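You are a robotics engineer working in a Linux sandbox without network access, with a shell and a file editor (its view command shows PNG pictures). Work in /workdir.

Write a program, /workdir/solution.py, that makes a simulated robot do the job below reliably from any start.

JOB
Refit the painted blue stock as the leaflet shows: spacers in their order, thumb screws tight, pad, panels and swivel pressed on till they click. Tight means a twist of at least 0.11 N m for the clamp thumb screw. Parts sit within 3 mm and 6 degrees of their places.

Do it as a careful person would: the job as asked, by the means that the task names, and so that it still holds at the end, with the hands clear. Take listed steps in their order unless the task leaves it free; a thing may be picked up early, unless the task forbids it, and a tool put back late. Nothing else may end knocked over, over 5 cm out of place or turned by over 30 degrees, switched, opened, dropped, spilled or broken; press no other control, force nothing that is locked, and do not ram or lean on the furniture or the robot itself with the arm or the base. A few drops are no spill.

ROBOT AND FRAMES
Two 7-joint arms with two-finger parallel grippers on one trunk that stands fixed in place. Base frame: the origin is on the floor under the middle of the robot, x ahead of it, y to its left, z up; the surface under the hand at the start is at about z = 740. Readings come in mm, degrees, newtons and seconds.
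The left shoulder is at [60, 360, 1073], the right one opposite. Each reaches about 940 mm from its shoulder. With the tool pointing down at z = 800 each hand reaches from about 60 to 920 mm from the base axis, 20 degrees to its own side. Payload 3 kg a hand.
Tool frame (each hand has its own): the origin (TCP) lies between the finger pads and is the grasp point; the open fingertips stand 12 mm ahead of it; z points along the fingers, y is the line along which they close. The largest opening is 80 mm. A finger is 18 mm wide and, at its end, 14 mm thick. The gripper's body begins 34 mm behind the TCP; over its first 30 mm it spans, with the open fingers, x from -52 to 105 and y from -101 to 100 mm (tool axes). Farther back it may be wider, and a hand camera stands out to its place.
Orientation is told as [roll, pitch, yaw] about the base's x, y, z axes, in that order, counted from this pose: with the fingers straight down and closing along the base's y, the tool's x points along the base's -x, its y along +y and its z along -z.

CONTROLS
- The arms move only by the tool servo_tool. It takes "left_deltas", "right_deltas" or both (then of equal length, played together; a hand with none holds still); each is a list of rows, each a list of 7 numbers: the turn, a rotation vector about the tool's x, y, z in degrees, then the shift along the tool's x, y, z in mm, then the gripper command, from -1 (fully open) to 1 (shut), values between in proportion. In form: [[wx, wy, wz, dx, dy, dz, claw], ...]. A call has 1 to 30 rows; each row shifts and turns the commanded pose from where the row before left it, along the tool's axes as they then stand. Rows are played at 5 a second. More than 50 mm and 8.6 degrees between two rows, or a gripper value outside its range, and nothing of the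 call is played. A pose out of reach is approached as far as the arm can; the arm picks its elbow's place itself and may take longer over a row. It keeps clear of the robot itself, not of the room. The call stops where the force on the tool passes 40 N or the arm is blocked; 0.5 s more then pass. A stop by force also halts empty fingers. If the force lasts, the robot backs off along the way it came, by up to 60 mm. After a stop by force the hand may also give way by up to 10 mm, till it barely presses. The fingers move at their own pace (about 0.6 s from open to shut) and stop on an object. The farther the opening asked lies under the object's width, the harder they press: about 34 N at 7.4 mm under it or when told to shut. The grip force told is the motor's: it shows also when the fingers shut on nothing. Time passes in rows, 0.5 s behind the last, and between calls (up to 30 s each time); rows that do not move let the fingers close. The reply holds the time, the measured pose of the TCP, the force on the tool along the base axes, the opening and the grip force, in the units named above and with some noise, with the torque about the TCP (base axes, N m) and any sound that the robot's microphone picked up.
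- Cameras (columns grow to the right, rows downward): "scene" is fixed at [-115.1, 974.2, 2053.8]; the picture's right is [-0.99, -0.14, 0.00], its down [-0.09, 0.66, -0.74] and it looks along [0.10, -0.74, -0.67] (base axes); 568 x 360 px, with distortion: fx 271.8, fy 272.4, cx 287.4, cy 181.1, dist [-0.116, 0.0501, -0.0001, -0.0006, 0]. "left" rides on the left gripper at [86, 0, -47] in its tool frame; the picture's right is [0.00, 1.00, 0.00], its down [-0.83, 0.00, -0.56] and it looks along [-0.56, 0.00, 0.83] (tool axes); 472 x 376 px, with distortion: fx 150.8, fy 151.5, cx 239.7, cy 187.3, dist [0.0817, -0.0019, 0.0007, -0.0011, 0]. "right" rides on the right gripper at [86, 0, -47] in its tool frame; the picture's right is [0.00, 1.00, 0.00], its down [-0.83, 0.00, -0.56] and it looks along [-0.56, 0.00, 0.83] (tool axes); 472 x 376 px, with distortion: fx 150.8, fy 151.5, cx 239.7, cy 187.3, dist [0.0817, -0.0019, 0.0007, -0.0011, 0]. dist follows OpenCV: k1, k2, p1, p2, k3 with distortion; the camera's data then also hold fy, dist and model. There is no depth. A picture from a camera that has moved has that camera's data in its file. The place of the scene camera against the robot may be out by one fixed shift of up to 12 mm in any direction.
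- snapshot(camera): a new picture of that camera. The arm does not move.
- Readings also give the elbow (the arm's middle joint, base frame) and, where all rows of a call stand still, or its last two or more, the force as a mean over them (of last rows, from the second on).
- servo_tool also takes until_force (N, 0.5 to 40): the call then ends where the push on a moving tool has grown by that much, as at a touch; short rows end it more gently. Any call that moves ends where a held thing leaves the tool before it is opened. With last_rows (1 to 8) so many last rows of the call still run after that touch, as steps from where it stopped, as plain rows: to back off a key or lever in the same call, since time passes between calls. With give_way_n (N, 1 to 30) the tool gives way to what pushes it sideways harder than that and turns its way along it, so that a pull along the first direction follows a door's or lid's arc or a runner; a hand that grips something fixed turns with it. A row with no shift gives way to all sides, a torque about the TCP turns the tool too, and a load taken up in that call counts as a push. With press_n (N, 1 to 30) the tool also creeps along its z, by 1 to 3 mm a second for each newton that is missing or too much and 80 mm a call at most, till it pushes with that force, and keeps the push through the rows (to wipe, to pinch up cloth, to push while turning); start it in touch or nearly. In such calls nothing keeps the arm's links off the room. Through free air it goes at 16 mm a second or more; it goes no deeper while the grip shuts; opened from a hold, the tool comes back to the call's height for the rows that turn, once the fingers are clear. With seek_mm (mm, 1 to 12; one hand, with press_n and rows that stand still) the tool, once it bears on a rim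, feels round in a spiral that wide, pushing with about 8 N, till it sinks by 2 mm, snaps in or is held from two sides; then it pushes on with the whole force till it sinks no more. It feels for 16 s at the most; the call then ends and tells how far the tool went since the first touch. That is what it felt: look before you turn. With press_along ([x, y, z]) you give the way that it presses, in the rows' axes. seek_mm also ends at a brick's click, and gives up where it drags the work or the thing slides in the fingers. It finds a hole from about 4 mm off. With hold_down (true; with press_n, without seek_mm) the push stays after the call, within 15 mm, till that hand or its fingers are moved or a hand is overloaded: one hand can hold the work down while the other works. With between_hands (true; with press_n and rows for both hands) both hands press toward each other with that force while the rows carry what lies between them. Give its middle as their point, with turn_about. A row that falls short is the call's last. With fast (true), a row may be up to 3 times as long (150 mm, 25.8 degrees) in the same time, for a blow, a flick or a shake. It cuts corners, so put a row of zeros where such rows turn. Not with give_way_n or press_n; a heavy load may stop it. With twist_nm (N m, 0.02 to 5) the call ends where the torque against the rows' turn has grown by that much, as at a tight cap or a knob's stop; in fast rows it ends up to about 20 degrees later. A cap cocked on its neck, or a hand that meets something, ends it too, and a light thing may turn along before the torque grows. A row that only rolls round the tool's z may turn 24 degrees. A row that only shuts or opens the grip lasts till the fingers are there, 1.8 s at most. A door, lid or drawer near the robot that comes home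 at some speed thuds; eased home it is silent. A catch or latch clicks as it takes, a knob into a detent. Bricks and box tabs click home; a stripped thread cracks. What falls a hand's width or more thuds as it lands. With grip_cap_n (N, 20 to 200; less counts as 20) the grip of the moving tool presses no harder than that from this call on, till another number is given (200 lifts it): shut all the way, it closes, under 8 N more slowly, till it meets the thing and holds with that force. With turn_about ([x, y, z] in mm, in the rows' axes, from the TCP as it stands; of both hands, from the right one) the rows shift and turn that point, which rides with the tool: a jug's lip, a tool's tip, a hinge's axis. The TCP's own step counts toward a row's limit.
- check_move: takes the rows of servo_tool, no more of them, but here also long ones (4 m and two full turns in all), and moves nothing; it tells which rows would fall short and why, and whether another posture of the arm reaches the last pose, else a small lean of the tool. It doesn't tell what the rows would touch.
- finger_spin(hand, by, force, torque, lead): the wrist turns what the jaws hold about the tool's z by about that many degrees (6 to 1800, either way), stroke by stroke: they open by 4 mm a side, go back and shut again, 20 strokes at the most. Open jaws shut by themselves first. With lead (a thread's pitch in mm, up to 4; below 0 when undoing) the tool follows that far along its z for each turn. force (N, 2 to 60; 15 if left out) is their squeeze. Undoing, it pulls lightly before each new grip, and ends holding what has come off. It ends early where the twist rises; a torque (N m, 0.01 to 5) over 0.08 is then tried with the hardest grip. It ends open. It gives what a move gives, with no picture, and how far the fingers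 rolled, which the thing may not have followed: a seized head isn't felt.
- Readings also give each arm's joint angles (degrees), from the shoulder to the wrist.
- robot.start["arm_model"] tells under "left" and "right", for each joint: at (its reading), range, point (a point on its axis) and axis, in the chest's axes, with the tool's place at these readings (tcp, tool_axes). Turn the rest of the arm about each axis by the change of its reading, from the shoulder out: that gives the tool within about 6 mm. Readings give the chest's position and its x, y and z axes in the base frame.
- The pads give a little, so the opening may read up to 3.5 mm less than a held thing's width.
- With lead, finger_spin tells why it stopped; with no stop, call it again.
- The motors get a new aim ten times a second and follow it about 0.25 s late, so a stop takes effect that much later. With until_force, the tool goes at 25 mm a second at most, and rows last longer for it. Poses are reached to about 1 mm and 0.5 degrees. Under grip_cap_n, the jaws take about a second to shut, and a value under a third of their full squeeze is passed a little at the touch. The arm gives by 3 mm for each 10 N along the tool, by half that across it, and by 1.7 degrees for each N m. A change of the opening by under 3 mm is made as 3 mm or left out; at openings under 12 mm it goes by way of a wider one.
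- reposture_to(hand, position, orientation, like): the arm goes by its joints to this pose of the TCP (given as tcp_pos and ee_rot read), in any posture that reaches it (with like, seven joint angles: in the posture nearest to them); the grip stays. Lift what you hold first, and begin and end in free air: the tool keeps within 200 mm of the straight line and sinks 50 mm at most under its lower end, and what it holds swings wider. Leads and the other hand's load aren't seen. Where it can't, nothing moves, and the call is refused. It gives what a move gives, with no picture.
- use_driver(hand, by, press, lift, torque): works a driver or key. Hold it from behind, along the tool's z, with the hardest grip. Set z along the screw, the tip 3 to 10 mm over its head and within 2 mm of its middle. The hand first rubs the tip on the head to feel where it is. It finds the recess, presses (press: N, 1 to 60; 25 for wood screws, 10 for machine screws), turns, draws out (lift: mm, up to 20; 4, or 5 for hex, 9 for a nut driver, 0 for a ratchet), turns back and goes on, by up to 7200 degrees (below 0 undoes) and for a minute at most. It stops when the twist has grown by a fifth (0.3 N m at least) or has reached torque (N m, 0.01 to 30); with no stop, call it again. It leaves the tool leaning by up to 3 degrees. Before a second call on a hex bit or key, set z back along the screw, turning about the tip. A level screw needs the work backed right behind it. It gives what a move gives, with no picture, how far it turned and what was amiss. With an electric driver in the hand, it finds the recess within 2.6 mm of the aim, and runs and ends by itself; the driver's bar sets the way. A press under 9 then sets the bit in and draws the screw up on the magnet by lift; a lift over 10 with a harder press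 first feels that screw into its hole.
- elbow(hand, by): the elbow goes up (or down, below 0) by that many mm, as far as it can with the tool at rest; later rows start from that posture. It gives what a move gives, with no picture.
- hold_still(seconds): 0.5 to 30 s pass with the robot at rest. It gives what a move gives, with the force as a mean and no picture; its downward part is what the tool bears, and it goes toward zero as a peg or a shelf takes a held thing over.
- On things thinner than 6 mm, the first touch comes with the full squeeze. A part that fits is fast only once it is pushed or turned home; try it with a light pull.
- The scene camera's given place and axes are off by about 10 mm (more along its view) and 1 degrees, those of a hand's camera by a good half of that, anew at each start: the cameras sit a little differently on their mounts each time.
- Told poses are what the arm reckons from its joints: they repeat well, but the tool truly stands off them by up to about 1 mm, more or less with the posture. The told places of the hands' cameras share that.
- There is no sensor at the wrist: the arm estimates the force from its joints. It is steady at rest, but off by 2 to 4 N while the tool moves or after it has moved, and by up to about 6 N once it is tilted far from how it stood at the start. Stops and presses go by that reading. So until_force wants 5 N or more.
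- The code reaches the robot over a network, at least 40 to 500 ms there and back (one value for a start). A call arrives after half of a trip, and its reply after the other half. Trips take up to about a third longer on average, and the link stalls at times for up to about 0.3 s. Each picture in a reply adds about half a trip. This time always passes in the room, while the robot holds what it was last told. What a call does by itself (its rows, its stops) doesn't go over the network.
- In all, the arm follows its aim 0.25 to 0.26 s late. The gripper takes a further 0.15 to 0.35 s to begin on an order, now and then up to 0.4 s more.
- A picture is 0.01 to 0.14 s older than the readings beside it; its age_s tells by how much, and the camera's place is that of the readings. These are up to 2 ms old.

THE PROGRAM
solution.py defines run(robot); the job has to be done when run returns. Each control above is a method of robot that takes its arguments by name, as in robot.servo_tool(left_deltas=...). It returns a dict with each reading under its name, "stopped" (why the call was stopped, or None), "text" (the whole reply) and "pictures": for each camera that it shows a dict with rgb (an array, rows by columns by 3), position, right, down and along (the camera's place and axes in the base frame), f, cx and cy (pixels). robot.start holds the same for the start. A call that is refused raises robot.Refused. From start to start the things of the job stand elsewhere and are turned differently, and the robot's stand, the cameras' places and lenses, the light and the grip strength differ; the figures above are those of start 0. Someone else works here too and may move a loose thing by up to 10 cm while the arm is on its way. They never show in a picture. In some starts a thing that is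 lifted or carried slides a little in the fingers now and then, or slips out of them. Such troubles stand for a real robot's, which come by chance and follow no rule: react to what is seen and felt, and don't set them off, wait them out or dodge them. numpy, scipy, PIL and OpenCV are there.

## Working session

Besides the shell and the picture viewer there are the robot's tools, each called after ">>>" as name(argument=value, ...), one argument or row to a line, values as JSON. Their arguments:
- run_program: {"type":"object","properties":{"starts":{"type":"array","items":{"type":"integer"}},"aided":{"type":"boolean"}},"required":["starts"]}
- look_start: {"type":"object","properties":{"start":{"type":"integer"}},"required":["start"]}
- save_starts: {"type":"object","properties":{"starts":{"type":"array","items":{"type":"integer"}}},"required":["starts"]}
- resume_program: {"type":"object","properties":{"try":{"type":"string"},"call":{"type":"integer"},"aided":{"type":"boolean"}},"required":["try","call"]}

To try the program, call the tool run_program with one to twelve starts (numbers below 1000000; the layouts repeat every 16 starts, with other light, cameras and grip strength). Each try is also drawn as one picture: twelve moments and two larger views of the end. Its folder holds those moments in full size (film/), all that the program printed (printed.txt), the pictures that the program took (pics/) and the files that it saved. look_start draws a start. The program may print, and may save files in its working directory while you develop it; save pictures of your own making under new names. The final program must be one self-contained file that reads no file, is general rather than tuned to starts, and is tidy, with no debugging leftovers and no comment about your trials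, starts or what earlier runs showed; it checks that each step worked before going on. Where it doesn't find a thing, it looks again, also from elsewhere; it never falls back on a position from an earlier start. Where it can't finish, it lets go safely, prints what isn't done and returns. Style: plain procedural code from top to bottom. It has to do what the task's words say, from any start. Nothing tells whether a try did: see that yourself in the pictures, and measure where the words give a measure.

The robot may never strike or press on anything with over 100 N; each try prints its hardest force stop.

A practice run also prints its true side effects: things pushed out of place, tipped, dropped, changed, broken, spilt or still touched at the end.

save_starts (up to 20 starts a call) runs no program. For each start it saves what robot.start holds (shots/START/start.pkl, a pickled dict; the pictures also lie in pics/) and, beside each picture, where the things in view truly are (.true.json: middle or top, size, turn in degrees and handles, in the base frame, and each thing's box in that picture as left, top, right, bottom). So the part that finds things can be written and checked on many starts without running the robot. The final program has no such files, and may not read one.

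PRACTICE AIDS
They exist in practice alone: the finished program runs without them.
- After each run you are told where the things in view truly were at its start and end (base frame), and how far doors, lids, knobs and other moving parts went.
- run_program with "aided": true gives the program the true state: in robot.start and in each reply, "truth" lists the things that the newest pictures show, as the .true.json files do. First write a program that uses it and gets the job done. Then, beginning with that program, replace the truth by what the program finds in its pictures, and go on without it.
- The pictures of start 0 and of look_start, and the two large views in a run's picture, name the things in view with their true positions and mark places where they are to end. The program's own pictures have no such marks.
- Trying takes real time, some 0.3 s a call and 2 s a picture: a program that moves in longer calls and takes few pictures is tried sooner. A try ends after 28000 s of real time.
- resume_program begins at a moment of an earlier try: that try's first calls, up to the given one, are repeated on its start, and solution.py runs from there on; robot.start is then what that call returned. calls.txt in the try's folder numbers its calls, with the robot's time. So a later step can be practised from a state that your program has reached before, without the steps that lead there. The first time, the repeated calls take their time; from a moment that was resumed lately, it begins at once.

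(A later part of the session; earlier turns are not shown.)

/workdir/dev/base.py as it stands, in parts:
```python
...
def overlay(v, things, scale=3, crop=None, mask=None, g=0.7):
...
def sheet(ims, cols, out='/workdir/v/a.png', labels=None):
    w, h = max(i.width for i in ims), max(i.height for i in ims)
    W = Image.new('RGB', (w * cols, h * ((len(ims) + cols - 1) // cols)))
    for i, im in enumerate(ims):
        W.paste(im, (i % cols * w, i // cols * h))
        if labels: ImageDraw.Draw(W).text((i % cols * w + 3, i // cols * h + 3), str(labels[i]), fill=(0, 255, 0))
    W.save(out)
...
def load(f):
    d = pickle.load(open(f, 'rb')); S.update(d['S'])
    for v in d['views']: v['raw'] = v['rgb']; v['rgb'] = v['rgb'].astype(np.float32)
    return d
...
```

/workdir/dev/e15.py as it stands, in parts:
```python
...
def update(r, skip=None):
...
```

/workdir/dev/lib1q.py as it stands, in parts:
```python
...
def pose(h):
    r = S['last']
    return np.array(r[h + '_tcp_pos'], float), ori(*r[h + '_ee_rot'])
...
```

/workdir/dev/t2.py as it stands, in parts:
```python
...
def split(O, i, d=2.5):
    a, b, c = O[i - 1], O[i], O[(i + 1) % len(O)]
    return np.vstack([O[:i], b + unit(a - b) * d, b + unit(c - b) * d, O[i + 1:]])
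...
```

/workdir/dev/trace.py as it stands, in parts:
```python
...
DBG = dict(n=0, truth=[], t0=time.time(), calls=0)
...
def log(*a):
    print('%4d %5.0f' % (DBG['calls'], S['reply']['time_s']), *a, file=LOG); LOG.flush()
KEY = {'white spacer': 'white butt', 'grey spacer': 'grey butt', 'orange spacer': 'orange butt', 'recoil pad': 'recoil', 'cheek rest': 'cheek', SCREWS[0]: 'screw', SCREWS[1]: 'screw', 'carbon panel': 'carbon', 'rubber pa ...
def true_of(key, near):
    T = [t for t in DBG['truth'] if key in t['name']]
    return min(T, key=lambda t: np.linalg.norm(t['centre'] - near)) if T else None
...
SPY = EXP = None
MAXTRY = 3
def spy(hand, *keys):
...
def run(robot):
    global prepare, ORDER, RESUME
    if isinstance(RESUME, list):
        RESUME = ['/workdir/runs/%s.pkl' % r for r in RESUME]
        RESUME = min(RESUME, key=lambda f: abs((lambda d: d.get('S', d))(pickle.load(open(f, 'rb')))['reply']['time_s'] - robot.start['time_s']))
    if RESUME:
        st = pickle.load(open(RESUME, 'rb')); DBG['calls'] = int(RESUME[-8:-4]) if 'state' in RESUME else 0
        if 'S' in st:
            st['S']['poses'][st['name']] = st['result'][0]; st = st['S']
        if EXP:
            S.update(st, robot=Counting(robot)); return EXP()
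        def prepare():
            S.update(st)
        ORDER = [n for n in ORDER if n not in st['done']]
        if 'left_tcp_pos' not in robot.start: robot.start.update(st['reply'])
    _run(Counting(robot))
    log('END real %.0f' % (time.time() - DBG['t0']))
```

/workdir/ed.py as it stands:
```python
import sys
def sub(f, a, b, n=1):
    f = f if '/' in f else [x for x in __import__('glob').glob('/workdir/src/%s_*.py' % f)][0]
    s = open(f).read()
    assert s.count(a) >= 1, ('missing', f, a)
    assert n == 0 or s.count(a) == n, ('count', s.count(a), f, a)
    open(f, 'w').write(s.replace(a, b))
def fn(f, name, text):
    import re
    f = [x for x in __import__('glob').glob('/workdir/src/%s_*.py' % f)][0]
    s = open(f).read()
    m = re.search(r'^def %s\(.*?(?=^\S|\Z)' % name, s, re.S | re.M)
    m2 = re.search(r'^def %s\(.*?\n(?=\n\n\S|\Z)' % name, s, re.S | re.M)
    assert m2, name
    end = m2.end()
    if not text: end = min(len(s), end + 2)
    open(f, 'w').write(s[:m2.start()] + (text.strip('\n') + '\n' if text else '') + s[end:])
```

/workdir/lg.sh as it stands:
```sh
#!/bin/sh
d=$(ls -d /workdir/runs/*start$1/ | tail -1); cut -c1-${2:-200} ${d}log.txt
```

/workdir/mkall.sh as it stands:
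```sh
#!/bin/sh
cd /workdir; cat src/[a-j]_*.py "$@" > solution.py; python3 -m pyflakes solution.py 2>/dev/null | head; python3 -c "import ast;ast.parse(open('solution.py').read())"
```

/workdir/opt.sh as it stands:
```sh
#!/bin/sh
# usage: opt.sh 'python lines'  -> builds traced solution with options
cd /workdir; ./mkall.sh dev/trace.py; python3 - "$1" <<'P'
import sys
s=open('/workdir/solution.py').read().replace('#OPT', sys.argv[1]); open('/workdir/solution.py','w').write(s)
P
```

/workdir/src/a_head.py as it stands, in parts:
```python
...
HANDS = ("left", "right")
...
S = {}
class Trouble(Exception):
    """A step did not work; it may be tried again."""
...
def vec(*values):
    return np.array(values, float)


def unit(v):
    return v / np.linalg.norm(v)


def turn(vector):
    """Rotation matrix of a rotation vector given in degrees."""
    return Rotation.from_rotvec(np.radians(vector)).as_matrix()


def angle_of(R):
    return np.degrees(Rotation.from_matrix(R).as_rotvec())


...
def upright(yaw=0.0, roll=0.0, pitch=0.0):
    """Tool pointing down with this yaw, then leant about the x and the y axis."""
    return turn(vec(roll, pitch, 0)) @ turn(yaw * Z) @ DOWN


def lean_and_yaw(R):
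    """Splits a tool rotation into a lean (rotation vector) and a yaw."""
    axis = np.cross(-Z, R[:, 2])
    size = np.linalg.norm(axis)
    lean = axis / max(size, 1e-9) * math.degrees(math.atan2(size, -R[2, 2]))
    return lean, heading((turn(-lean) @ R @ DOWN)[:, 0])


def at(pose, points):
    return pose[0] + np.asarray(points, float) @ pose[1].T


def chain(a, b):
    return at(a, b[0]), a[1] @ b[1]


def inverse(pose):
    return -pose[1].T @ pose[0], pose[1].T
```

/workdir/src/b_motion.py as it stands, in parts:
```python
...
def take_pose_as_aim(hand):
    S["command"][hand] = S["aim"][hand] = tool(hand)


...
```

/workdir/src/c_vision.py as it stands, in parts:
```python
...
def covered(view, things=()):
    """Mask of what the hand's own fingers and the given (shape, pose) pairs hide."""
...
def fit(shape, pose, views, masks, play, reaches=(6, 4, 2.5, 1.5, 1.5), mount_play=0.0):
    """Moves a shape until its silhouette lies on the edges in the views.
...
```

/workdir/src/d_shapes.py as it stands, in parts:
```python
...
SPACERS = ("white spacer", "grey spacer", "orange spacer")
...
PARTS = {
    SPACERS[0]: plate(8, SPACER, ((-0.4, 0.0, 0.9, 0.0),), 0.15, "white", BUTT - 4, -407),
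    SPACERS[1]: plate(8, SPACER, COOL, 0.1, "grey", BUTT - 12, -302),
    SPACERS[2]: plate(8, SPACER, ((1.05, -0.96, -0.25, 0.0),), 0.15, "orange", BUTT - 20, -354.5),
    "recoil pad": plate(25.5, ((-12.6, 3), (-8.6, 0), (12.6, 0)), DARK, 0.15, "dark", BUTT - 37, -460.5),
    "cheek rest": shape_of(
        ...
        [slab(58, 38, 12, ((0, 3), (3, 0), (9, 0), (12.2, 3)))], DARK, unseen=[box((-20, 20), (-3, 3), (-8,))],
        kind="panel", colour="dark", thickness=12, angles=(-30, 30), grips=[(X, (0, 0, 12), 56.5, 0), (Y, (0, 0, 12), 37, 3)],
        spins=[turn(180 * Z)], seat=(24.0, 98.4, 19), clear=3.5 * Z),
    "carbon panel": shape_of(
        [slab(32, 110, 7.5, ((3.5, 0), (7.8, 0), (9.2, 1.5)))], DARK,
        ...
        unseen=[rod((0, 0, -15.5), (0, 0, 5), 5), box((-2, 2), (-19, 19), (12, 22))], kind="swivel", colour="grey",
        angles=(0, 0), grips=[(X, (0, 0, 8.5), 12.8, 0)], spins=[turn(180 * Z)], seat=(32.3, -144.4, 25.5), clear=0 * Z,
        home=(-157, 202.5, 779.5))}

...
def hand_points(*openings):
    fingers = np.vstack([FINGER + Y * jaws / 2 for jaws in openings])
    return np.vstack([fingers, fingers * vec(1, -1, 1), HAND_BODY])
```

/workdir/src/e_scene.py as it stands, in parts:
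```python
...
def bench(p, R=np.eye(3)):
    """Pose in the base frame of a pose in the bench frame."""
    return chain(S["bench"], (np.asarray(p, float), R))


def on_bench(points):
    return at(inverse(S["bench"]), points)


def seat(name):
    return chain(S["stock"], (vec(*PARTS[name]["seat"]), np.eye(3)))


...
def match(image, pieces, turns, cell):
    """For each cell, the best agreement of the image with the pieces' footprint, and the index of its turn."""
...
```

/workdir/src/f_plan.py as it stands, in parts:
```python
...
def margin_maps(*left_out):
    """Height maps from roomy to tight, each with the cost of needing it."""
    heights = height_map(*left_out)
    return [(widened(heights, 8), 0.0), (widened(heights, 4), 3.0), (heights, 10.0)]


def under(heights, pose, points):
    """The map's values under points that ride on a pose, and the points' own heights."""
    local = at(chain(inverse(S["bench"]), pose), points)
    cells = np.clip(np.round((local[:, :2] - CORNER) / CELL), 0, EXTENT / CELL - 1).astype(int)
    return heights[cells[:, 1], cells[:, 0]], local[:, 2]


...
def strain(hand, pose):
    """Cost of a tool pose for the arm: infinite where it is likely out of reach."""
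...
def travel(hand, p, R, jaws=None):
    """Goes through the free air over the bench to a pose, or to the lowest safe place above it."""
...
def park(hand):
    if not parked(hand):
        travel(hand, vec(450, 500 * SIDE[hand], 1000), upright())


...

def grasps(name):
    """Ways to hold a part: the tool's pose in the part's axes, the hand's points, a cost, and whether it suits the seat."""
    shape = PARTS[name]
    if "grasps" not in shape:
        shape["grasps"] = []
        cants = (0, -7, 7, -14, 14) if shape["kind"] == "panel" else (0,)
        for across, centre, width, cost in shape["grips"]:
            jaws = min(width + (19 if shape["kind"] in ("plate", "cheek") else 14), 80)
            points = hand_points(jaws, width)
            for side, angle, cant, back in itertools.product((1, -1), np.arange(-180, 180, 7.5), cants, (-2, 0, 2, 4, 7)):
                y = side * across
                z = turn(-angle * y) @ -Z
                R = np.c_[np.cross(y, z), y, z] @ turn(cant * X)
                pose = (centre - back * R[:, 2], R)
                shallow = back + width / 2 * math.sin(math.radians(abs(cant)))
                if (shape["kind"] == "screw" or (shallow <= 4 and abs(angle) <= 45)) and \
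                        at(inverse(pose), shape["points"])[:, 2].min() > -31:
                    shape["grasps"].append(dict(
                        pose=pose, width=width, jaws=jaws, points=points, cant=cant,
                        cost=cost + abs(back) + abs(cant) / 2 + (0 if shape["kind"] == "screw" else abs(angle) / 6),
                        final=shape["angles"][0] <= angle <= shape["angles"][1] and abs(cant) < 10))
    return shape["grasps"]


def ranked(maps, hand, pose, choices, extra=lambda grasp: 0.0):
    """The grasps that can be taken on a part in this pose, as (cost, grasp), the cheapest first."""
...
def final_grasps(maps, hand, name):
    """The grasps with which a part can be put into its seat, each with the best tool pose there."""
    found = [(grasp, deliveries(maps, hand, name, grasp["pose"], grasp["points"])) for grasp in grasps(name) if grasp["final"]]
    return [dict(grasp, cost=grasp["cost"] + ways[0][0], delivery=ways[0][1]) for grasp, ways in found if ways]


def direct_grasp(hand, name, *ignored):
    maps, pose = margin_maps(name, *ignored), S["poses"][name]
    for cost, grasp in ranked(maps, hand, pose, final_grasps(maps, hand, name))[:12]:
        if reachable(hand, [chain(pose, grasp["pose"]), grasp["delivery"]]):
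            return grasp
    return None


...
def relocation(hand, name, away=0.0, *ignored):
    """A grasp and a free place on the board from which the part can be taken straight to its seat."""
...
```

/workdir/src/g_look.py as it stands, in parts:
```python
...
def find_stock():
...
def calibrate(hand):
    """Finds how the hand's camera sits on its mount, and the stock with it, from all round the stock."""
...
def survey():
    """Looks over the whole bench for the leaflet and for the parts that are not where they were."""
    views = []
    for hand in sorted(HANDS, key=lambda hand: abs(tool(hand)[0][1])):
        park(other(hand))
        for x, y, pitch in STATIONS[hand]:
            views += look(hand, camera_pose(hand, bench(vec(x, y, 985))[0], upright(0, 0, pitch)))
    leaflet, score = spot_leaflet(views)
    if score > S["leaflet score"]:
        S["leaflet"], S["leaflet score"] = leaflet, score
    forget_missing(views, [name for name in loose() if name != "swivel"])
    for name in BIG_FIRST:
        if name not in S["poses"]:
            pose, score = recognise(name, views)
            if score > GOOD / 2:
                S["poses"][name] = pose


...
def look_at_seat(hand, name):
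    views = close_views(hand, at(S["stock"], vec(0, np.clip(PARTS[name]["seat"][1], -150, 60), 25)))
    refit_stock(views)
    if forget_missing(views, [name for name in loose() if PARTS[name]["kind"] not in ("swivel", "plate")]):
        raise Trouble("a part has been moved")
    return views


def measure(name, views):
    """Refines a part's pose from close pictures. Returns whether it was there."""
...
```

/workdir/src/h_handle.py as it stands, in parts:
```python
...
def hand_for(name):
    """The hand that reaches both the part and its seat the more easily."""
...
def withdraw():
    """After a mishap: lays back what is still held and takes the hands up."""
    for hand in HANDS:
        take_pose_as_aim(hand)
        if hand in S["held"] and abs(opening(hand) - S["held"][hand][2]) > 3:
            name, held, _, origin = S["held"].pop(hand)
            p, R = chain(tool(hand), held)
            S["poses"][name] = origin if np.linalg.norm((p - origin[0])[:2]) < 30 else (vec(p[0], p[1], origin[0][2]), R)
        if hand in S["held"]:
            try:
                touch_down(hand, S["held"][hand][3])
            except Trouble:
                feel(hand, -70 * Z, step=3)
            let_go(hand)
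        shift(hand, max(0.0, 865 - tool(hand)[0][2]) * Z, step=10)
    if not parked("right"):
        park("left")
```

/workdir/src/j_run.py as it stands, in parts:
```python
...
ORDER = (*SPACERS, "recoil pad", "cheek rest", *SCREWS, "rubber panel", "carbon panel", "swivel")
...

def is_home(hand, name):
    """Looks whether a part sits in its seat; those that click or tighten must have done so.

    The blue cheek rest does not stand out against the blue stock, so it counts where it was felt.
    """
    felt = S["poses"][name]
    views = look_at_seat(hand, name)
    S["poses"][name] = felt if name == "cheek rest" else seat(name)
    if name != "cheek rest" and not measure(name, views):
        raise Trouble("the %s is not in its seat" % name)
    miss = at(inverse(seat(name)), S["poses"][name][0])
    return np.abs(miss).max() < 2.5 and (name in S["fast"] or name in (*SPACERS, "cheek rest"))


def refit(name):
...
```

```bash
cd /workdir && ./lg.sh 0 190 | grep -v ' far \|  stock '
```

```text
 670   779 PART first thumb screw real 258
 695   804    fit first thumb screw score 0.38 at [-150.7   49.2  765.9] yaw -165.7 tilt 88.4 | err [-0.6  2.1 -0.5] true yaw 28.0 tilt 90 pics [4]
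 696   804   carry first thumb screw to [-140.    45.   766.5] yaw 90
 696   804   pick left first thumb screw cost 6.1 lean [-11.8  -6.4] yaw -62 at [1.9 0.  0.5] cant 0
 704   825    picked w 25.4
 707   829    inhand first thumb screw shift [0. 0. 0.] turn [0. 0. 0.] w 25.4 at [-139.5   45.   826.8] yaw -1.1 tilt 66.9 | err [-1.9 -0.3  0.9] true yaw 30.0 tilt 69 pic 8
 709   835      feel left [ -0.  -0. -14.] went 7.2 at [-139.4   44.6  769.3] F [-0.1  1.1  1.9] stop
 724   848    fit first thumb screw score 0.34 at [-137.7   34.5  766.6] yaw -179.0 tilt 68.5 | err [-1.6  1.3  0. ] true yaw -39.0 tilt 66 pics [9]
 725   848   pick left first thumb screw cost 6.4 lean [  5.3 -15. ] yaw -160 at [1.6 0.  1.2] cant 0
 732   864    picked w 25.7
 738   873    inhand first thumb screw shift [ 0.2  0.6 -0. ] turn [-0.1  0.2  0.3] w 25.7 at [-22.6 -33.9 867.1] yaw 179.9 tilt 0.6 | err [0.4 0.9 0.6] true yaw 143.0 tilt 2 pic 13
 742   880      feel left [ -0.   -0.  -13.5] went 10.3 at [-24.  -35.  829.1] F [-0.2  2.   0.2] stop
 751   892       fingers rolled: 720.0
 753   945       fingers rolled: 720.0
 757  1000       fingers rolled: 710.0
 757  1000       STOP the twist at the wrist rose to the torque asked for
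 770  1069    fit first thumb screw score 0.52 at [-24.3 -34.1 819.9] yaw -14.4 tilt 4.3 | err [-0.8 -0.2 -0.6] true yaw 145.0 tilt 0 pics [14]
 770  1069   home first thumb screw
 770  1069 PART second thumb screw real 375
 795  1094    fit second thumb screw score 0.38 at [-113.7  348.   765.1] yaw 48.6 tilt 90.8 | err [-1.5  0.5 -0.7] true yaw -31.0 tilt 90 pics [20]
 796  1094   carry second thumb screw to [-140.   120.   766.5] yaw 135
 796  1094   pick left second thumb screw cost 6.6 lean [ 26.2 -16.1] yaw -121 at [3.5 0.  2. ] cant 0
 803  1117    picked w 25.4
 807  1122    inhand second thumb screw shift [-0.1 -0.7 -1.3] turn [ 0.1 -0.9 -0.5] w 25.4 at [-140.8  120.   827.8] yaw 45.3 tilt 66.2 | err [-0.4 -0.   0.8] true yaw 14.0 tilt 67 pic 24
 811  1129      feel left [ -0.  -0. -14.] went 7.2 at [-139.5  119.9  770. ] F [-1.2  1.9  0.4] stop
 826  1145    fit second thumb screw score 0.37 at [-139.2  120.7  766.3] yaw 178.5 tilt 69.2 | err [-0.9  1.   0.9] true yaw 10.0 tilt 67 pics [25]
 827  1145   pick left second thumb screw cost 5.8 lean [ 17.4 -16.8] yaw -134 at [1.4 0.  1.4] cant 0
 833  1160    picked w 25.4
 841  1169    inhand second thumb screw shift [-0.1  0.7  0.1] turn [-0.4 -1.   0.7] w 25.4 at [ -23.8 -111.1  854.4] yaw 179.9 tilt 1.2 | err [-0.7  0.7 -0.1] true yaw 165.0 tilt 2 pic 29
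 847  1177      feel left [ -0.   -0.  -13.5] went 11.3 at [ -25.3 -112.5  828.2] F [-0.3  1.6  0.2] stop
 855  1189       fingers rolled: 720.0
 858  1242       fingers rolled: 720.0
 864  1298       fingers rolled: 711.0
 864  1298       STOP the twist at the wrist rose to the torque asked for
 877  1370    fit second thumb screw score 0.44 at [ -26.  -112.4  820.5] yaw 6.7 tilt 14.6 | err [-2.6  3.   0.4] true yaw 165.0 tilt 0 pics [30]
 877  1370   home second thumb screw
 877  1370 PART rubber panel real 499
 901  1391    fit rubber panel score 0.59 at [-90.7 253.4 759.4] yaw 13.0 tilt 24.6 | err [-1.   1.3 -0.6] true yaw 104.0 tilt 25 pics [36]
 901  1391 TROUBLE <run_path>.Trouble: the rubber panel cannot be gripped for its seat ['f', 'refit', 'bring', 'drop_in', 'fetch']
 903  1395   survey
 932  1423    leaflet [186. -20.   0.] 2.9 score 0.62
 932  1423 PART rubber panel real 519
 957  1445    fit rubber panel score 0.57 at [-90.7 253.5 759.8] yaw 13.0 tilt 24.5 | err [-1.1  1.4 -0.3] true yaw 104.0 tilt 25 pics [49]
 957  1445 TROUBLE <run_path>.Trouble: the rubber panel cannot be gripped for its seat ['f', 'refit', 'bring', 'drop_in', 'fetch']
 959  1450   survey
 988  1479    leaflet [186. -20.   0.] 2.9 score 0.62
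 988  1479 PART rubber panel real 540
1014  1504    fit rubber panel score 0.63 at [-90.7 253.3 759.7] yaw 13.1 tilt 24.4 | err [-1.1  1.3 -0.4] true yaw 104.0 tilt 25 pics [62]
1014  1504 TROUBLE <run_path>.Trouble: the rubber panel cannot be gripped for its seat ['f', 'refit', 'bring', 'drop_in', 'fetch']
1016  1509   survey
1046  1537    leaflet [186. -20.   0.] 2.9 score 0.61
```

```bash
cd /workdir && cat > /tmp/t.py <<'E'
exec(open('/workdir/dev/base.py').read())
reachable = lambda h, p: True
d = load('/workdir/runs/043_start0/fit036.pkl'); name = d['name']; S['poses'][name] = pose = d['result'][0]
print(on_bench(pose[0]), pose[1], hand_for(name))
sheet([overlay(v, [(PARTS[name], pose)], 3, (420, 360)) for v in d['views']], 3)
maps = margin_maps(name); hand = 'left'
print(len(ranked(maps, hand, pose, grasps(name))), len(final_grasps(maps, hand, name)))
res = []
for g in grasps(name):
    tp = chain(pose, g['pose'])
    below, own = under(maps[-1][0], tp, g['points']); i = (own - below).argmin()
    res.append(((own - below)[i], g['width'], g['cant'], round(tp[1][2, 1], 2), round(tp[1][2, 2], 2), g['points'][i], below[i], strain(hand, tp)))
for r in sorted(res, key=lambda r: -r[0])[:8]: print(r)
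E
python3 /tmp/t.py
```

```text
[-90.67 253.36 759.45] [[ 0.97 -0.21  0.08]
 [ 0.23  0.88 -0.41]
 [ 0.01  0.42  0.91]] left
0 96
(np.float64(-0.5986812650821776), 56.5, 0, np.float64(0.01), np.float64(-0.94), array([ 9.  , 44.58,  4.75]), np.float32(764.0), 1.700540036813356)
(np.float64(-0.5986812650821776), 56.5, 0, np.float64(-0.01), np.float64(-0.94), array([ -9.  , -44.58,   4.75]), np.float32(764.0), 5.482863100223931)
(np.float64(-1.3384316208835116), 56.5, 0, np.float64(0.01), np.float64(-1.0), array([ 9.  , 32.92, 12.5 ]), np.float32(764.0), 0.18825670415319096)
(np.float64(-1.3384316208835116), 56.5, 0, np.float64(-0.01), np.float64(-1.0), array([ -9.  , -32.92,  12.5 ]), np.float32(764.0), inf)
(np.float64(-2.29003471170995), 56.5, 0, np.float64(0.01), np.float64(-0.94), array([ 9.  , 49.25,  8.62]), np.float32(764.0), 1.700540036813356)
(np.float64(-2.29003471170995), 56.5, 0, np.float64(-0.01), np.float64(-0.94), array([ -9.  , -49.25,   8.62]), np.float32(764.0), 5.477694453312099)
(np.float64(-2.384284486281558), 56.5, 0, np.float64(0.01), np.float64(-1.0), array([ 9.  , 39.92, 12.5 ]), np.float32(764.0), 0.454285291219493)
(np.float64(-2.384284486281558), 56.5, 0, np.float64(-0.01), np.float64(-1.0), array([ -9.  , -39.92,  12.5 ]), np.float32(764.0), inf)
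```

View /workdir/v/a.png

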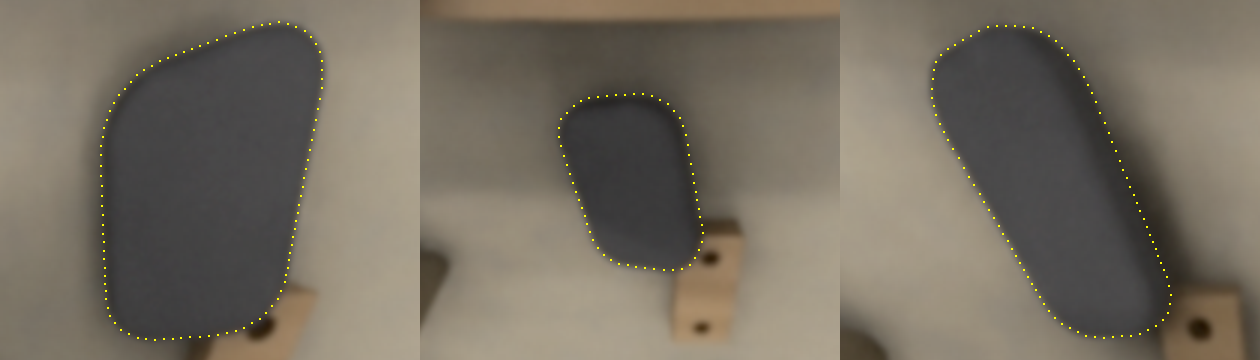

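```bash
cd /workdir && python3 - <<'E'
from ed import *
sub('d', '''kind="panel", colour="dark", thickness=12, angles=(-30, 30), grips=[(X, (0, 0, 12), 56.5, 0), (Y, (0, 0, 12), 37, 3)],
''', '''kind="panel", colour="dark", thickness=12, angles=(-30, 30),
        grips=[(X, (0, y, 12), 56.5, abs(y) / 2) for y in (0, -8, 8)] + [(Y, (x, 0, 12), 37, 3 + abs(x) / 4) for x in (0, -13, 13)],
''')
fn('f', 'grasps', '''
def grasps(name):
    """Ways to hold a part: the tool's pose in the part's axes, the hand's points, a cost, and whether it suits the seat."""
    shape = PARTS[name]
    if "grasps" not in shape:
        shape["grasps"] = []
        screw = shape["kind"] == "screw"
        cants = (0, -7, 7, -14, 14) if shape["kind"] == "panel" else (0,)
        angles = np.arange(-180, 180, 7.5) if screw else np.arange(-45, 46, 7.5)
        spares = (19, 12) if shape["kind"] in ("plate", "cheek") else (14, 8)
        for (across, centre, width, cost), spare in itertools.product(shape["grips"], spares):
            points = hand_points(width + spare, width)
            for side, angle, cant, back in itertools.product((1, -1), angles, cants, (-2, 0, 2, 4, 7)):
                y = side * across
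                z = turn(-angle * y) @ -Z
                R = np.c_[np.cross(y, z), y, z] @ turn(cant * X)
                pose = (centre - back * R[:, 2], R)
                shallow = back + width / 2 * math.sin(math.radians(abs(cant)))
                if (screw or shallow <= 4) and at(inverse(pose), shape["points"])[:, 2].min() > -31:
                    shape["grasps"].append(dict(
                        pose=pose, width=width, jaws=width + spare, points=points, cant=cant,
                        cost=cost + abs(back) + abs(cant) / 2 + (0 if screw else abs(angle) / 6) + 1.5 * (spares[0] - spare),
                        final=shape["angles"][0] <= angle <= shape["angles"][1] and abs(cant) < 10))
    return shape["grasps"]
''')
fn('j', 'is_home', '''
def is_home(hand, name):
    """Looks whether a part sits in its seat; those that click or tighten must have done so.

    The blue cheek rest does not stand out against the blue stock, so it counts where it was felt.
    """
    felt = S["poses"][name]
    views = look_at_seat(hand, name)
    S["poses"][name] = felt if name == "cheek rest" else seat(name)
    if name != "cheek rest" and not measure(name, views):
        raise Trouble("the %s is not in its seat" % name)
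    miss = np.abs(at(inverse(seat(name)), S["poses"][name][0])).max()
    return miss < 2.5 if name in (*SPACERS, "cheek rest") else miss < 4 and name in S["fast"]
''')
E
cat > /tmp/t.py <<'E'
exec(open('/workdir/dev/base.py').read())
reachable = lambda h, p: True
def gdesc(g, pose): 
    R = chain(pose, g['pose'])[1]
    return 'cost %.1f lean %s yaw %.0f at %s jaws %d' % (g['cost'], lean_and_yaw(R)[0][:2], lean_and_yaw(R)[1], g['pose'][0], g['jaws'])
for f in sys.argv[1:]:
    d = load('/workdir/runs/%s.pkl' % f); name = d['name']; S['poses'][name] = pose = d['result'][0]
    if 'screw' in name: across = unit(np.cross(pose[1][:, 2], Z)); S['poses'][name] = pose = pose[0], np.c_[np.cross(across, pose[1][:, 2]), across, pose[1][:, 2]]
    print(f, on_bench(pose[0]), pose[1][:, 2], hand_for(name), S['bench'][0], len(grasps(name)))
    for hand in [hand_for(name)]:
        t = time.time(); g = direct_grasp(hand, name); t1 = time.time(); r = relocation(hand, name)
        print('  ', hand, 'direct', g and gdesc(g, pose), '| reloc', r and (gdesc(r[0], pose), on_bench(r[1][0]), r[1][1][:, 2]), '%.1f %.1f s' % (t1 - t, time.time() - t1))
E
cp /tmp/t.py dev/plan1.py; python3 dev/plan1.py 043_start0/fit036 036_start1/fit099;  ./opt.sh "RESUME=['043_start0/state0877']"; grep -c . runs/043_start0/calls.txt
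```

```text
043_start0/fit036 [-90.67 253.36 759.45] [ 0.08 -0.41  0.91] left [675.07  93.63   0.  ] 2808
   left direct cost 22.6 lean [ 2.24 -0.31] yaw -77 at [ 0.    9.53 15.7 ] jaws 64 | reloc ('cost 30.9 lean [ 2.24 -0.31] yaw -77 at [ 0.    9.53 15.7 ] jaws 64', array([-20., 220., 760.]), array([0., 0., 1.])) 1.0 25.6 s
036_start1/fit099 [-110.68  -67.95  765.3 ] [-0.62  0.78 -0.02] left [576.89 193.06   0.  ] 6524
   left direct None | reloc ('cost 7.1 lean [-0.72 -0.58] yaw -51 at [7. 0. 0.] jaws 39', array([-160.  , -180.  ,  766.51]), array([-0.92,  0.  ,  0.39])) 4.7 14.7 s
1046
```

>>> resume_program(
  try="043_start0",
  call=877,
  aided=true,
)

```text
start 0: the program ran to its end; ended at 1572 s after 228 calls; force stops 0; side effects: none; picture: runs/044_start0/film.png
truly, at the start (base frame, mm): white butt spacer middle [685.0, -314.0, 771.0], turned 0.0 degrees; grey butt spacer middle [685.0, -209.0, 771.0], turned 0.0 degrees; orange butt spacer middle [685.0, -262.0, 771.0], turned 0.0 degrees; blue cheek rest middle [513.0, -399.0, 771.0], turned 156.0 degrees; black recoil pad middle [685.0, -368.0, 771.0], turned 0.0 degrees; clamp thumb screw middle [567.0, 453.0, 765.0], turned 56.0 degrees; clamp thumb screw middle [528.0, 129.0, 765.0], turned -60.0 degrees; carbon side panel middle [745.0, 370.0, 764.0], turned 167.0 degrees; rubber grip panel middle [584.0, 346.0, 763.0], turned 107.0 degrees; push button swivel middle [519.0, 295.0, 784.0], turned 0.0 degrees; blue butt stock middle [676.0, 92.0, 785.0], turned -90.0 degrees; beige work board middle [630.0, 20.0, 764.0], turned -90.0 degrees
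truly, at the end (base frame, mm): white butt spacer middle [671.0, -90.0, 784.0], turned -2.0 degrees; grey butt spacer middle [670.0, -98.0, 784.0], turned -2.0 degrees; orange butt spacer middle [670.0, -106.0, 784.0], turned -2.0 degrees; blue cheek rest middle [635.0, 9.0, 785.0], turned -92.0 degrees; black recoil pad middle [669.0, -124.0, 785.0], turned -2.0 degrees; clamp thumb screw middle [645.0, -31.0, 810.0], turned 178.0 degrees; carbon side panel middle [698.0, 33.0, 805.0], turned 88.0 degrees; rubber grip panel middle [704.0, 179.0, 806.0], turned 88.0 degrees; push button swivel middle [702.0, -64.0, 815.0], turned -82.0 degrees; brass rod guide middle [765.0, 545.0, 767.0], turned -90.0 degrees; patch tin middle [765.0, 640.0, 767.0], turned -90.0 degrees
trying again: the left hand cannot get a close look
done
```

```bash
cd /workdir && ./lg.sh 0 190 | grep -v ' far \|  stock '
```

```text
 877  1370 PART rubber panel real 199
 878  1370       unreachable : row 3, 4 (row 3: the arm is stretched; short by 19.0 mm and 8.0 degrees; no clear posture reaches the last p
 879  1370       unreachable : row 3, 4 (row 3: the arm is stretched; short by 79.0 mm and 24.0 degrees; no clear posture reaches the last 
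 880  1370       unreachable : row 2, 3, 4 (row 2: the arm is stretched; short by 25.0 mm and 6.0 degrees; no clear posture reaches the las
 880  1370 TROUBLE <run_path>.Trouble: the left hand cannot get a close look ['f', 'refit', 'look_at_seat', 'close_views']
 882  1324   survey
 912  1354    leaflet [186. -20.   0.] 2.9 score 0.62
 912  1354 PART rubber panel real 212
 937  1376    fit rubber panel score 0.57 at [-90.7 253.3 759.6] yaw 13.1 tilt 24.2 | err [-1.   1.2 -0.5] true yaw 104.0 tilt 25 pics [11]
 938  1376   pick left rubber panel cost 22.6 lean [ 1.9 -0.7] yaw -77 at [ 0.   9.5 15.7] cant 0
 944  1388    picked w 54.6
 950  1394    inhand rubber panel shift [-0.1 -0.  -2.4] turn [ 0.1  0.6 -0. ] w 56.9 at [ 27.5  87.1 826.4] yaw -2.1 tilt 0.8 | err [-0.3  1.7  0.5] true yaw 88.0 tilt 1 pic 15
 952  1398      feel left [ -0.   -0.  -13.5] went 9.2 at [ 28.   95.4 819.2] F [ 0.3 -1.3  0.4] stop
 958  1408      feel left [ -0.  -0. -16.] went 10.2 at [ 27.5  86.4 829.1] F [-0.9 -0.4  1.5] stop
 959  1410      press left 14 at [ 27.8  86.4 828.9] F [-3.6  1.3 13.7]
 960  1410       heard: snap
 960  1411      press left 22 at [ 27.8  86.6 827.9] F [-8.7  3.2 22.4]
 973  1423    fit rubber panel score 0.71 at [ 27.7  86.5 803.7] yaw -2.7 tilt 2.1 | err [-1.   1.  -0.2] true yaw 88.0 tilt 0 pics [16]
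 973  1423   home rubber panel
 973  1423 PART carbon panel real 242
 998  1447    fit carbon panel score 0.57 at [ 71.  278.1 763.2] yaw 77.2 tilt 5.6 | err [-0.4  0.6 -0.2] true yaw 167.0 tilt 6 pics [22]
 999  1447   pick left carbon panel cost 5.0 lean [2.3 5.1] yaw -13 at [  0.  -30.   11.5] cant 0
1008  1460    picked w 31.1
1014  1467    inhand carbon panel shift [ 0.  -0.2  3.7] turn [-0.7 -3.3 -0.3] w 30.9 at [ 22.5 -60.  820.2] yaw -2.0 tilt 3.2 | err [-0.5  0.7 -1.2] true yaw 88.0 tilt 4 pic 26
1017  1473      feel left [ -0.   -0.  -13.5] went 10.4 at [ 22.1 -90.9 817.9] F [-1.2  0.8  0.4] stop
1026  1486      feel left [ -0.  -0. -16.] went 9.7 at [ 22.7 -59.8 826.3] F [0.2 0.8 1.3] stop
1027  1487      press left 14 at [ 22.8 -60.  826.1] F [-2.7  3.5 12.9]
1028  1488      press left 22 at [ 22.8 -60.  826. ] F [-6.8  5.8 22.2]
1029  1488       heard: snap
1029  1489      press left 30 at [ 22.6 -59.9 824.9] F [-10.6   8.1  28.5]
1043  1501    fit carbon panel score 0.74 at [ 22.7 -60.1 803.5] yaw -2.2 tilt 4.0 | err [-0.4  0.5 -0.9] true yaw 88.0 tilt 0 pics [27]
1043  1501   home carbon panel
1043  1501 PART swivel real 273
1064  1519    fit swivel score 0.45 at [-154.8  202.   778.6] yaw 89.7 tilt 0.3 | err [-0.4  0.9  0.3] true yaw 0.0 tilt 0 pics [32]
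1065  1519   pick left swivel cost 0.9 lean [-0.2 -0.2] yaw -0 at [0.  0.  8.5] cant 0
1069  1526    picked w 12.7
1075  1534    inhand swivel shift [0. 0. 0.] turn [0. 0. 0.] w 12.7 at [  26.9 -155.9  836.2] yaw -2.4 tilt 0.4 | err [-0.3 -0.3 -0.1] true yaw -82.0 tilt 0 pic 35
1077  1538      feel left [ -0.   -0.  -13.5] went 4.5 at [  26.6 -157.2  826. ] F [-1.3 -0.7  0.9] stop
1080  1542      feel left [ -0.   -0.  -13.5] went 4.4 at [  26.2 -157.4  826.1] F [-0.3  0.6  0.8] stop
1087  1550      feel left [ -0.   -0.  -13.5] went 3.5 at [  26.5 -155.4  827. ] F [-1.   0.8  1.2] stop
1091  1555      feel left [ -0.   -0.  -13.5] went 12.1 at [  27.6 -158.   818.4] F [-0.5  0.4  2.4] 
1092  1555       heard: snap
1092  1556      press left 12 at [  27.1 -157.9  817.2] F [-5.2  3.6 10.4]
1104  1567    fit swivel score 0.32 at [  25.9 -157.7  810.4] yaw 2.7 tilt 7.5 | err [-0.5 -0.   1. ] true yaw -82.0 tilt 0 pics [36]
1104  1567   home swivel
1105  1572 END real 300
```

```bash
cd /workdir && sed -n '668,673p;850,880p' runs/043_start0/calls.txt | tr '\n' ';'; echo; sed -n '875,885p' runs/044_start0/calls.txt | tr '\n' ';'; ls runs/044_start0/pics | tail -3
```

```text
668 777.9 s servo_tool;669 779.0 s servo_tool;670 779.2 s snapshot;671 782.9 s servo_tool;672 783.5 s check_move;673 787.2 s servo_tool;850 1181.9 s servo_tool;851 1185.0 s servo_tool;852 1185.9 s servo_tool;853 1187.8 s servo_tool;854 1188.7 s servo_tool;855 1240.6 s finger_spin;856 1241.5 s servo_tool;857 1242.5 s servo_tool;858 1293.9 s finger_spin;859 1294.8 s servo_tool;860 1295.7 s servo_tool;861 1296.6 s servo_tool;862 1297.5 s servo_tool;863 1298.4 s servo_tool;864 1356.9 s finger_spin;865 1358.2 s servo_tool;866 1358.8 s check_move;867 1363.5 s servo_tool;868 1364.6 s servo_tool;869 1364.8 s snapshot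;870 1365.2 s check_move;871 1366.3 s servo_tool;872 1367.4 s servo_tool;873 1367.6 s snapshot;874 1367.9 s check_move;875 1369.1 s servo_tool;876 1370.2 s servo_tool;877 1370.4 s snapshot;878 1371.2 s check_move;879 1373.5 s servo_tool;880 1374.7 s servo_tool;
875 1320.0 s servo_tool;876 1321.0 s servo_tool;877 1321.3 s snapshot;878 1321.9 s check_move;879 1322.2 s check_move;880 1322.4 s check_move;881 1323.3 s servo_tool;882 1324.2 s servo_tool;883 1324.4 s check_move;884 1327.3 s servo_tool;885 1328.4 s servo_tool;993_left.png
998_left.json
998_left.png
```

```bash
cd /workdir && cat > /tmp/t.py <<'E'
exec(open('/workdir/dev/base.py').read())
ims = []
d = load('/workdir/runs/044_start0/hand035.pkl'); v = d['views'][0]; P = PARTS['swivel']
ims.append(overlay(v, [(P, d['result'])], 4, (420, 300), g=0.6))
for yaw in (-10, 0, 10):
    p, s = fit(P, (d['before'][0], turn(yaw * Z) @ d['before'][1]), [v], [covered(v)], vec(0.6, 0.5, 2.5, 1, 2.5, 8), (4, 2.5, 1.5, 1.5)); print(yaw, s, angle_of(p[1] @ d['before'][1].T), p[0] - d['before'][0])
d = load('/workdir/runs/044_start0/fit036.pkl')
ims += [overlay(v, [(P, d['result'][0])], 6, (420, 300), g=0.6) for v in d['views'][:2]]
print([t for t in d['truth'] if 'swivel' in t['name']])
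d = load('/workdir/runs/044_start0/fit032.pkl')
print([t for t in d['truth'] if 'swivel' in t['name']])
ims += [overlay(v, [(P, d['result'][0])], 6, (420, 300), g=0.6) for v in d['views']]
sheet(ims, 3)
E
python3 /tmp/t.py
```

```text
-10 0.3872329033785291 [-0.22  0.29 -9.64] [-0.01 -0.11 -0.15]
0 0.32220589544026607 [ 0.76 -1.05 -3.79] [0.07 0.44 0.53]
10 0.05676811000887042 [0.14 0.22 9.74] [-0.03  0.07 -1.53]
[{'name': 'push button swivel', 'centre': [702.0, -64.0, 815.0], 'size': [38.0, 14.0, 41.0], 'yaw': -82.0, 'tilt': 0, 'foot_top_z': [794.0, 835.0]}]
[{'name': 'push button swivel', 'centre': [521.0, 295.0, 784.0], 'size': [38.0, 14.0, 41.0], 'yaw': 0.0, 'tilt': 0, 'foot_top_z': [764.0, 805.0]}]
```

View /workdir/v/a.png

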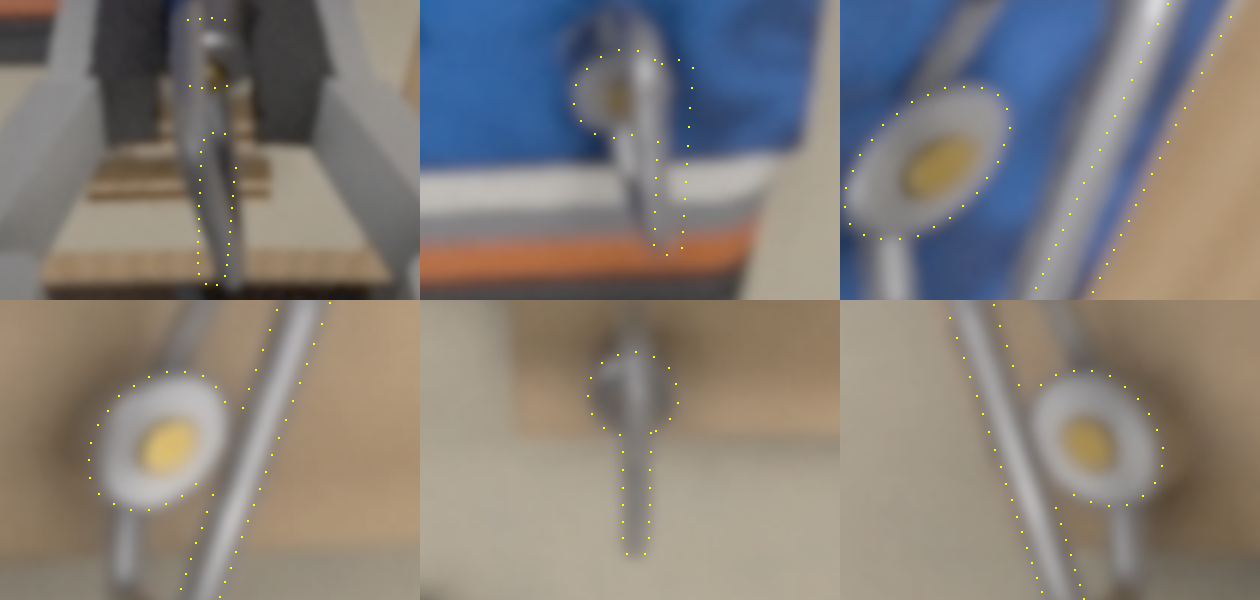

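```bash
cd /workdir && python3 - <<'E'
from ed import *
sub('d', '''        angles=(0, 0), grips=[(X, (0, 0, 8.5), 12.8, 0)], spins=[turn(180 * Z)], seat=(32.3, -144.4, 25.5), clear=0 * Z,
        home=(-157, 202.5, 779.5))}''', '''        angles=(0, 0), grips=[(turn(facet * Z) @ X, (0, 0, 8.5), 12.8, 0) for facet in (11.25, -11.25)],
        spins=[turn(180 * Z)], seat=(32.3, -144.4, 25.5), clear=0 * Z, home=(-157, 202.5, 779.5))}''')
fn('j', 'run', '''
def persist(job, *arguments, tries=6):
    """Runs a step until it reports success, clearing up after each mishap. Returns whether it did."""
    for _ in range(tries):
        try:
            if job(*arguments):
                return True
        except (Trouble, S["robot"].Refused) as trouble:
            print("trying again:", trouble)
            withdraw()
            S["stale"] = "slipped" not in str(trouble)
    return False


def run(robot):
    S.update(robot=robot, reply=robot.start, clicks=0, command={}, aim={}, jaws={}, held={}, poses={}, done=set(), fast=set(),
             stale=True, mount={hand: np.zeros(6) for hand in HANDS}, white={hand: vec(136, 125, 110) for hand in HANDS})
    for hand in HANDS:
        S["jaws"][hand] = 80
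        take_pose_as_aim(hand)
    if persist(prepare, tries=3):
        for name in ORDER:
            if not persist(refit, name):
                break
            S["done"].add(name)
        persist(stand_clear, tries=2)
    left = [name for name in ORDER if name not in S["done"]]
    print("not done: " + ", ".join(left) if left else "done")
''')
fn('j', 'prepare', '''
def prepare():
    find_stock()
    for hand in HANDS[::-1]:
        calibrate(hand)
    for name, shape in PARTS.items():
        if "home" in shape:
            S["poses"][name] = bench(vec(*shape["home"]), turn(90 * Z * (name == "swivel")))
    return True


def stand_clear():
    park("right")
    travel("left", bench(vec(10, -30, 1000))[0], upright(), 80)
    return True
''')
sub('j', '''    if name not in S["poses"]:
        survey()
''', '''    if S["stale"] or name not in S["poses"]:
        survey()
''')
sub('g', '''    views = []
    for hand in sorted(HANDS, key''', '''    views, S["stale"] = [], False
    for hand in sorted(HANDS, key''')
sub('h', '''    for hand in HANDS:
        take_pose_as_aim(hand)
        if hand in S["held"] and abs''', '''    for hand in HANDS:
        take_pose_as_aim(hand)
        if hand in S["held"] and abs''')
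sub('dev/trace.py', "            S.update(st)\n", "            S.update(st); S.setdefault('stale', False); return True\n")
sub('dev/trace.py', "    log('END real %.0f' % (time.time() - DBG['t0']))", """    log('END real %.0f' % (time.time() - DBG['t0']))
    S['robot'].snapshot(camera='left'); st = true_of('butt stock', S['stock'][0])
    if st:
        for n in ORDER:
            P = PARTS[n]['points']; R = turn((st['yaw'] + 90) * Z); want = np.array(st['centre']) + R @ (vec(*PARTS[n]['seat']) + (P.min(0) + P.max(0)) / 2)
            t = true_of(KEY[n], want)
            if t: log('FINAL', n, t['centre'] - want, 'yaw', t['yaw'] - st['yaw'], 'tilt', t['tilt'])""")
sub('dev/trace.py', "MAXTRY = 3", "MAXTRY = 4")
E
cat > dg.py <<'E'
import sys, glob, re
run = sys.argv[1]
for d in sorted(glob.glob('/workdir/runs/%s_start*' % run), key=lambda d: int(d.split('start')[-1])):
    L = open(d + '/log.txt').read().split('\n'); out = []; part = None; feels = 0; fin = []
    for l in L:
        b = l[11:]
        if b.startswith('PART') or b.startswith('END'):
            if part: out.append('%s[%s]' % (part, info))
            part = b.split()[1][:4] + '@' + l.split()[0]; info = ''
        elif part is None: continue
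        elif 'feel' in b and ('13.5' in b[:40] or '11.5' in b[:40]) or 'creep [ 0.  1' in b or re.search(r'creep \[ ?-?0\. +1\.', b): info += 'h'
        elif b.strip().startswith('carry'): info += 'C'
        elif 'MISSING' in b: info += 'M'
        elif 'thud' in b: info += 'T'
        elif 'crack' in b: info += 'CRACK'
        elif 'STOP' in b and 'twist' not in b: info += 'S'
        elif 'NOT HOME' in b: info += ' NOTHOME'
        elif 'TROUBLE' in b: info += ' !' + b.split(': ', 1)[-1][:110].replace("'f', ", '').replace("'", '')
        if b.startswith('FINAL'):
            m = re.match(r'FINAL (.*?) \[(.*?)\] yaw (\S+) tilt (\S+)', b); e = [float(x) for x in m.group(2).split()]
            fin.append('%s %.1f/%d' % (m.group(1)[:3], max(map(abs, e)), (float(m.group(3)) + 45) % 90 - 45 if 'screw' not in b else 0))
    print(d.split('/')[-1], [l for l in L if 'END' in l][:1], ' '.join(out)); print('     ', ', '.join(fin))
E
./mkall.sh dev/trace.py
```

```text
(no output)
```

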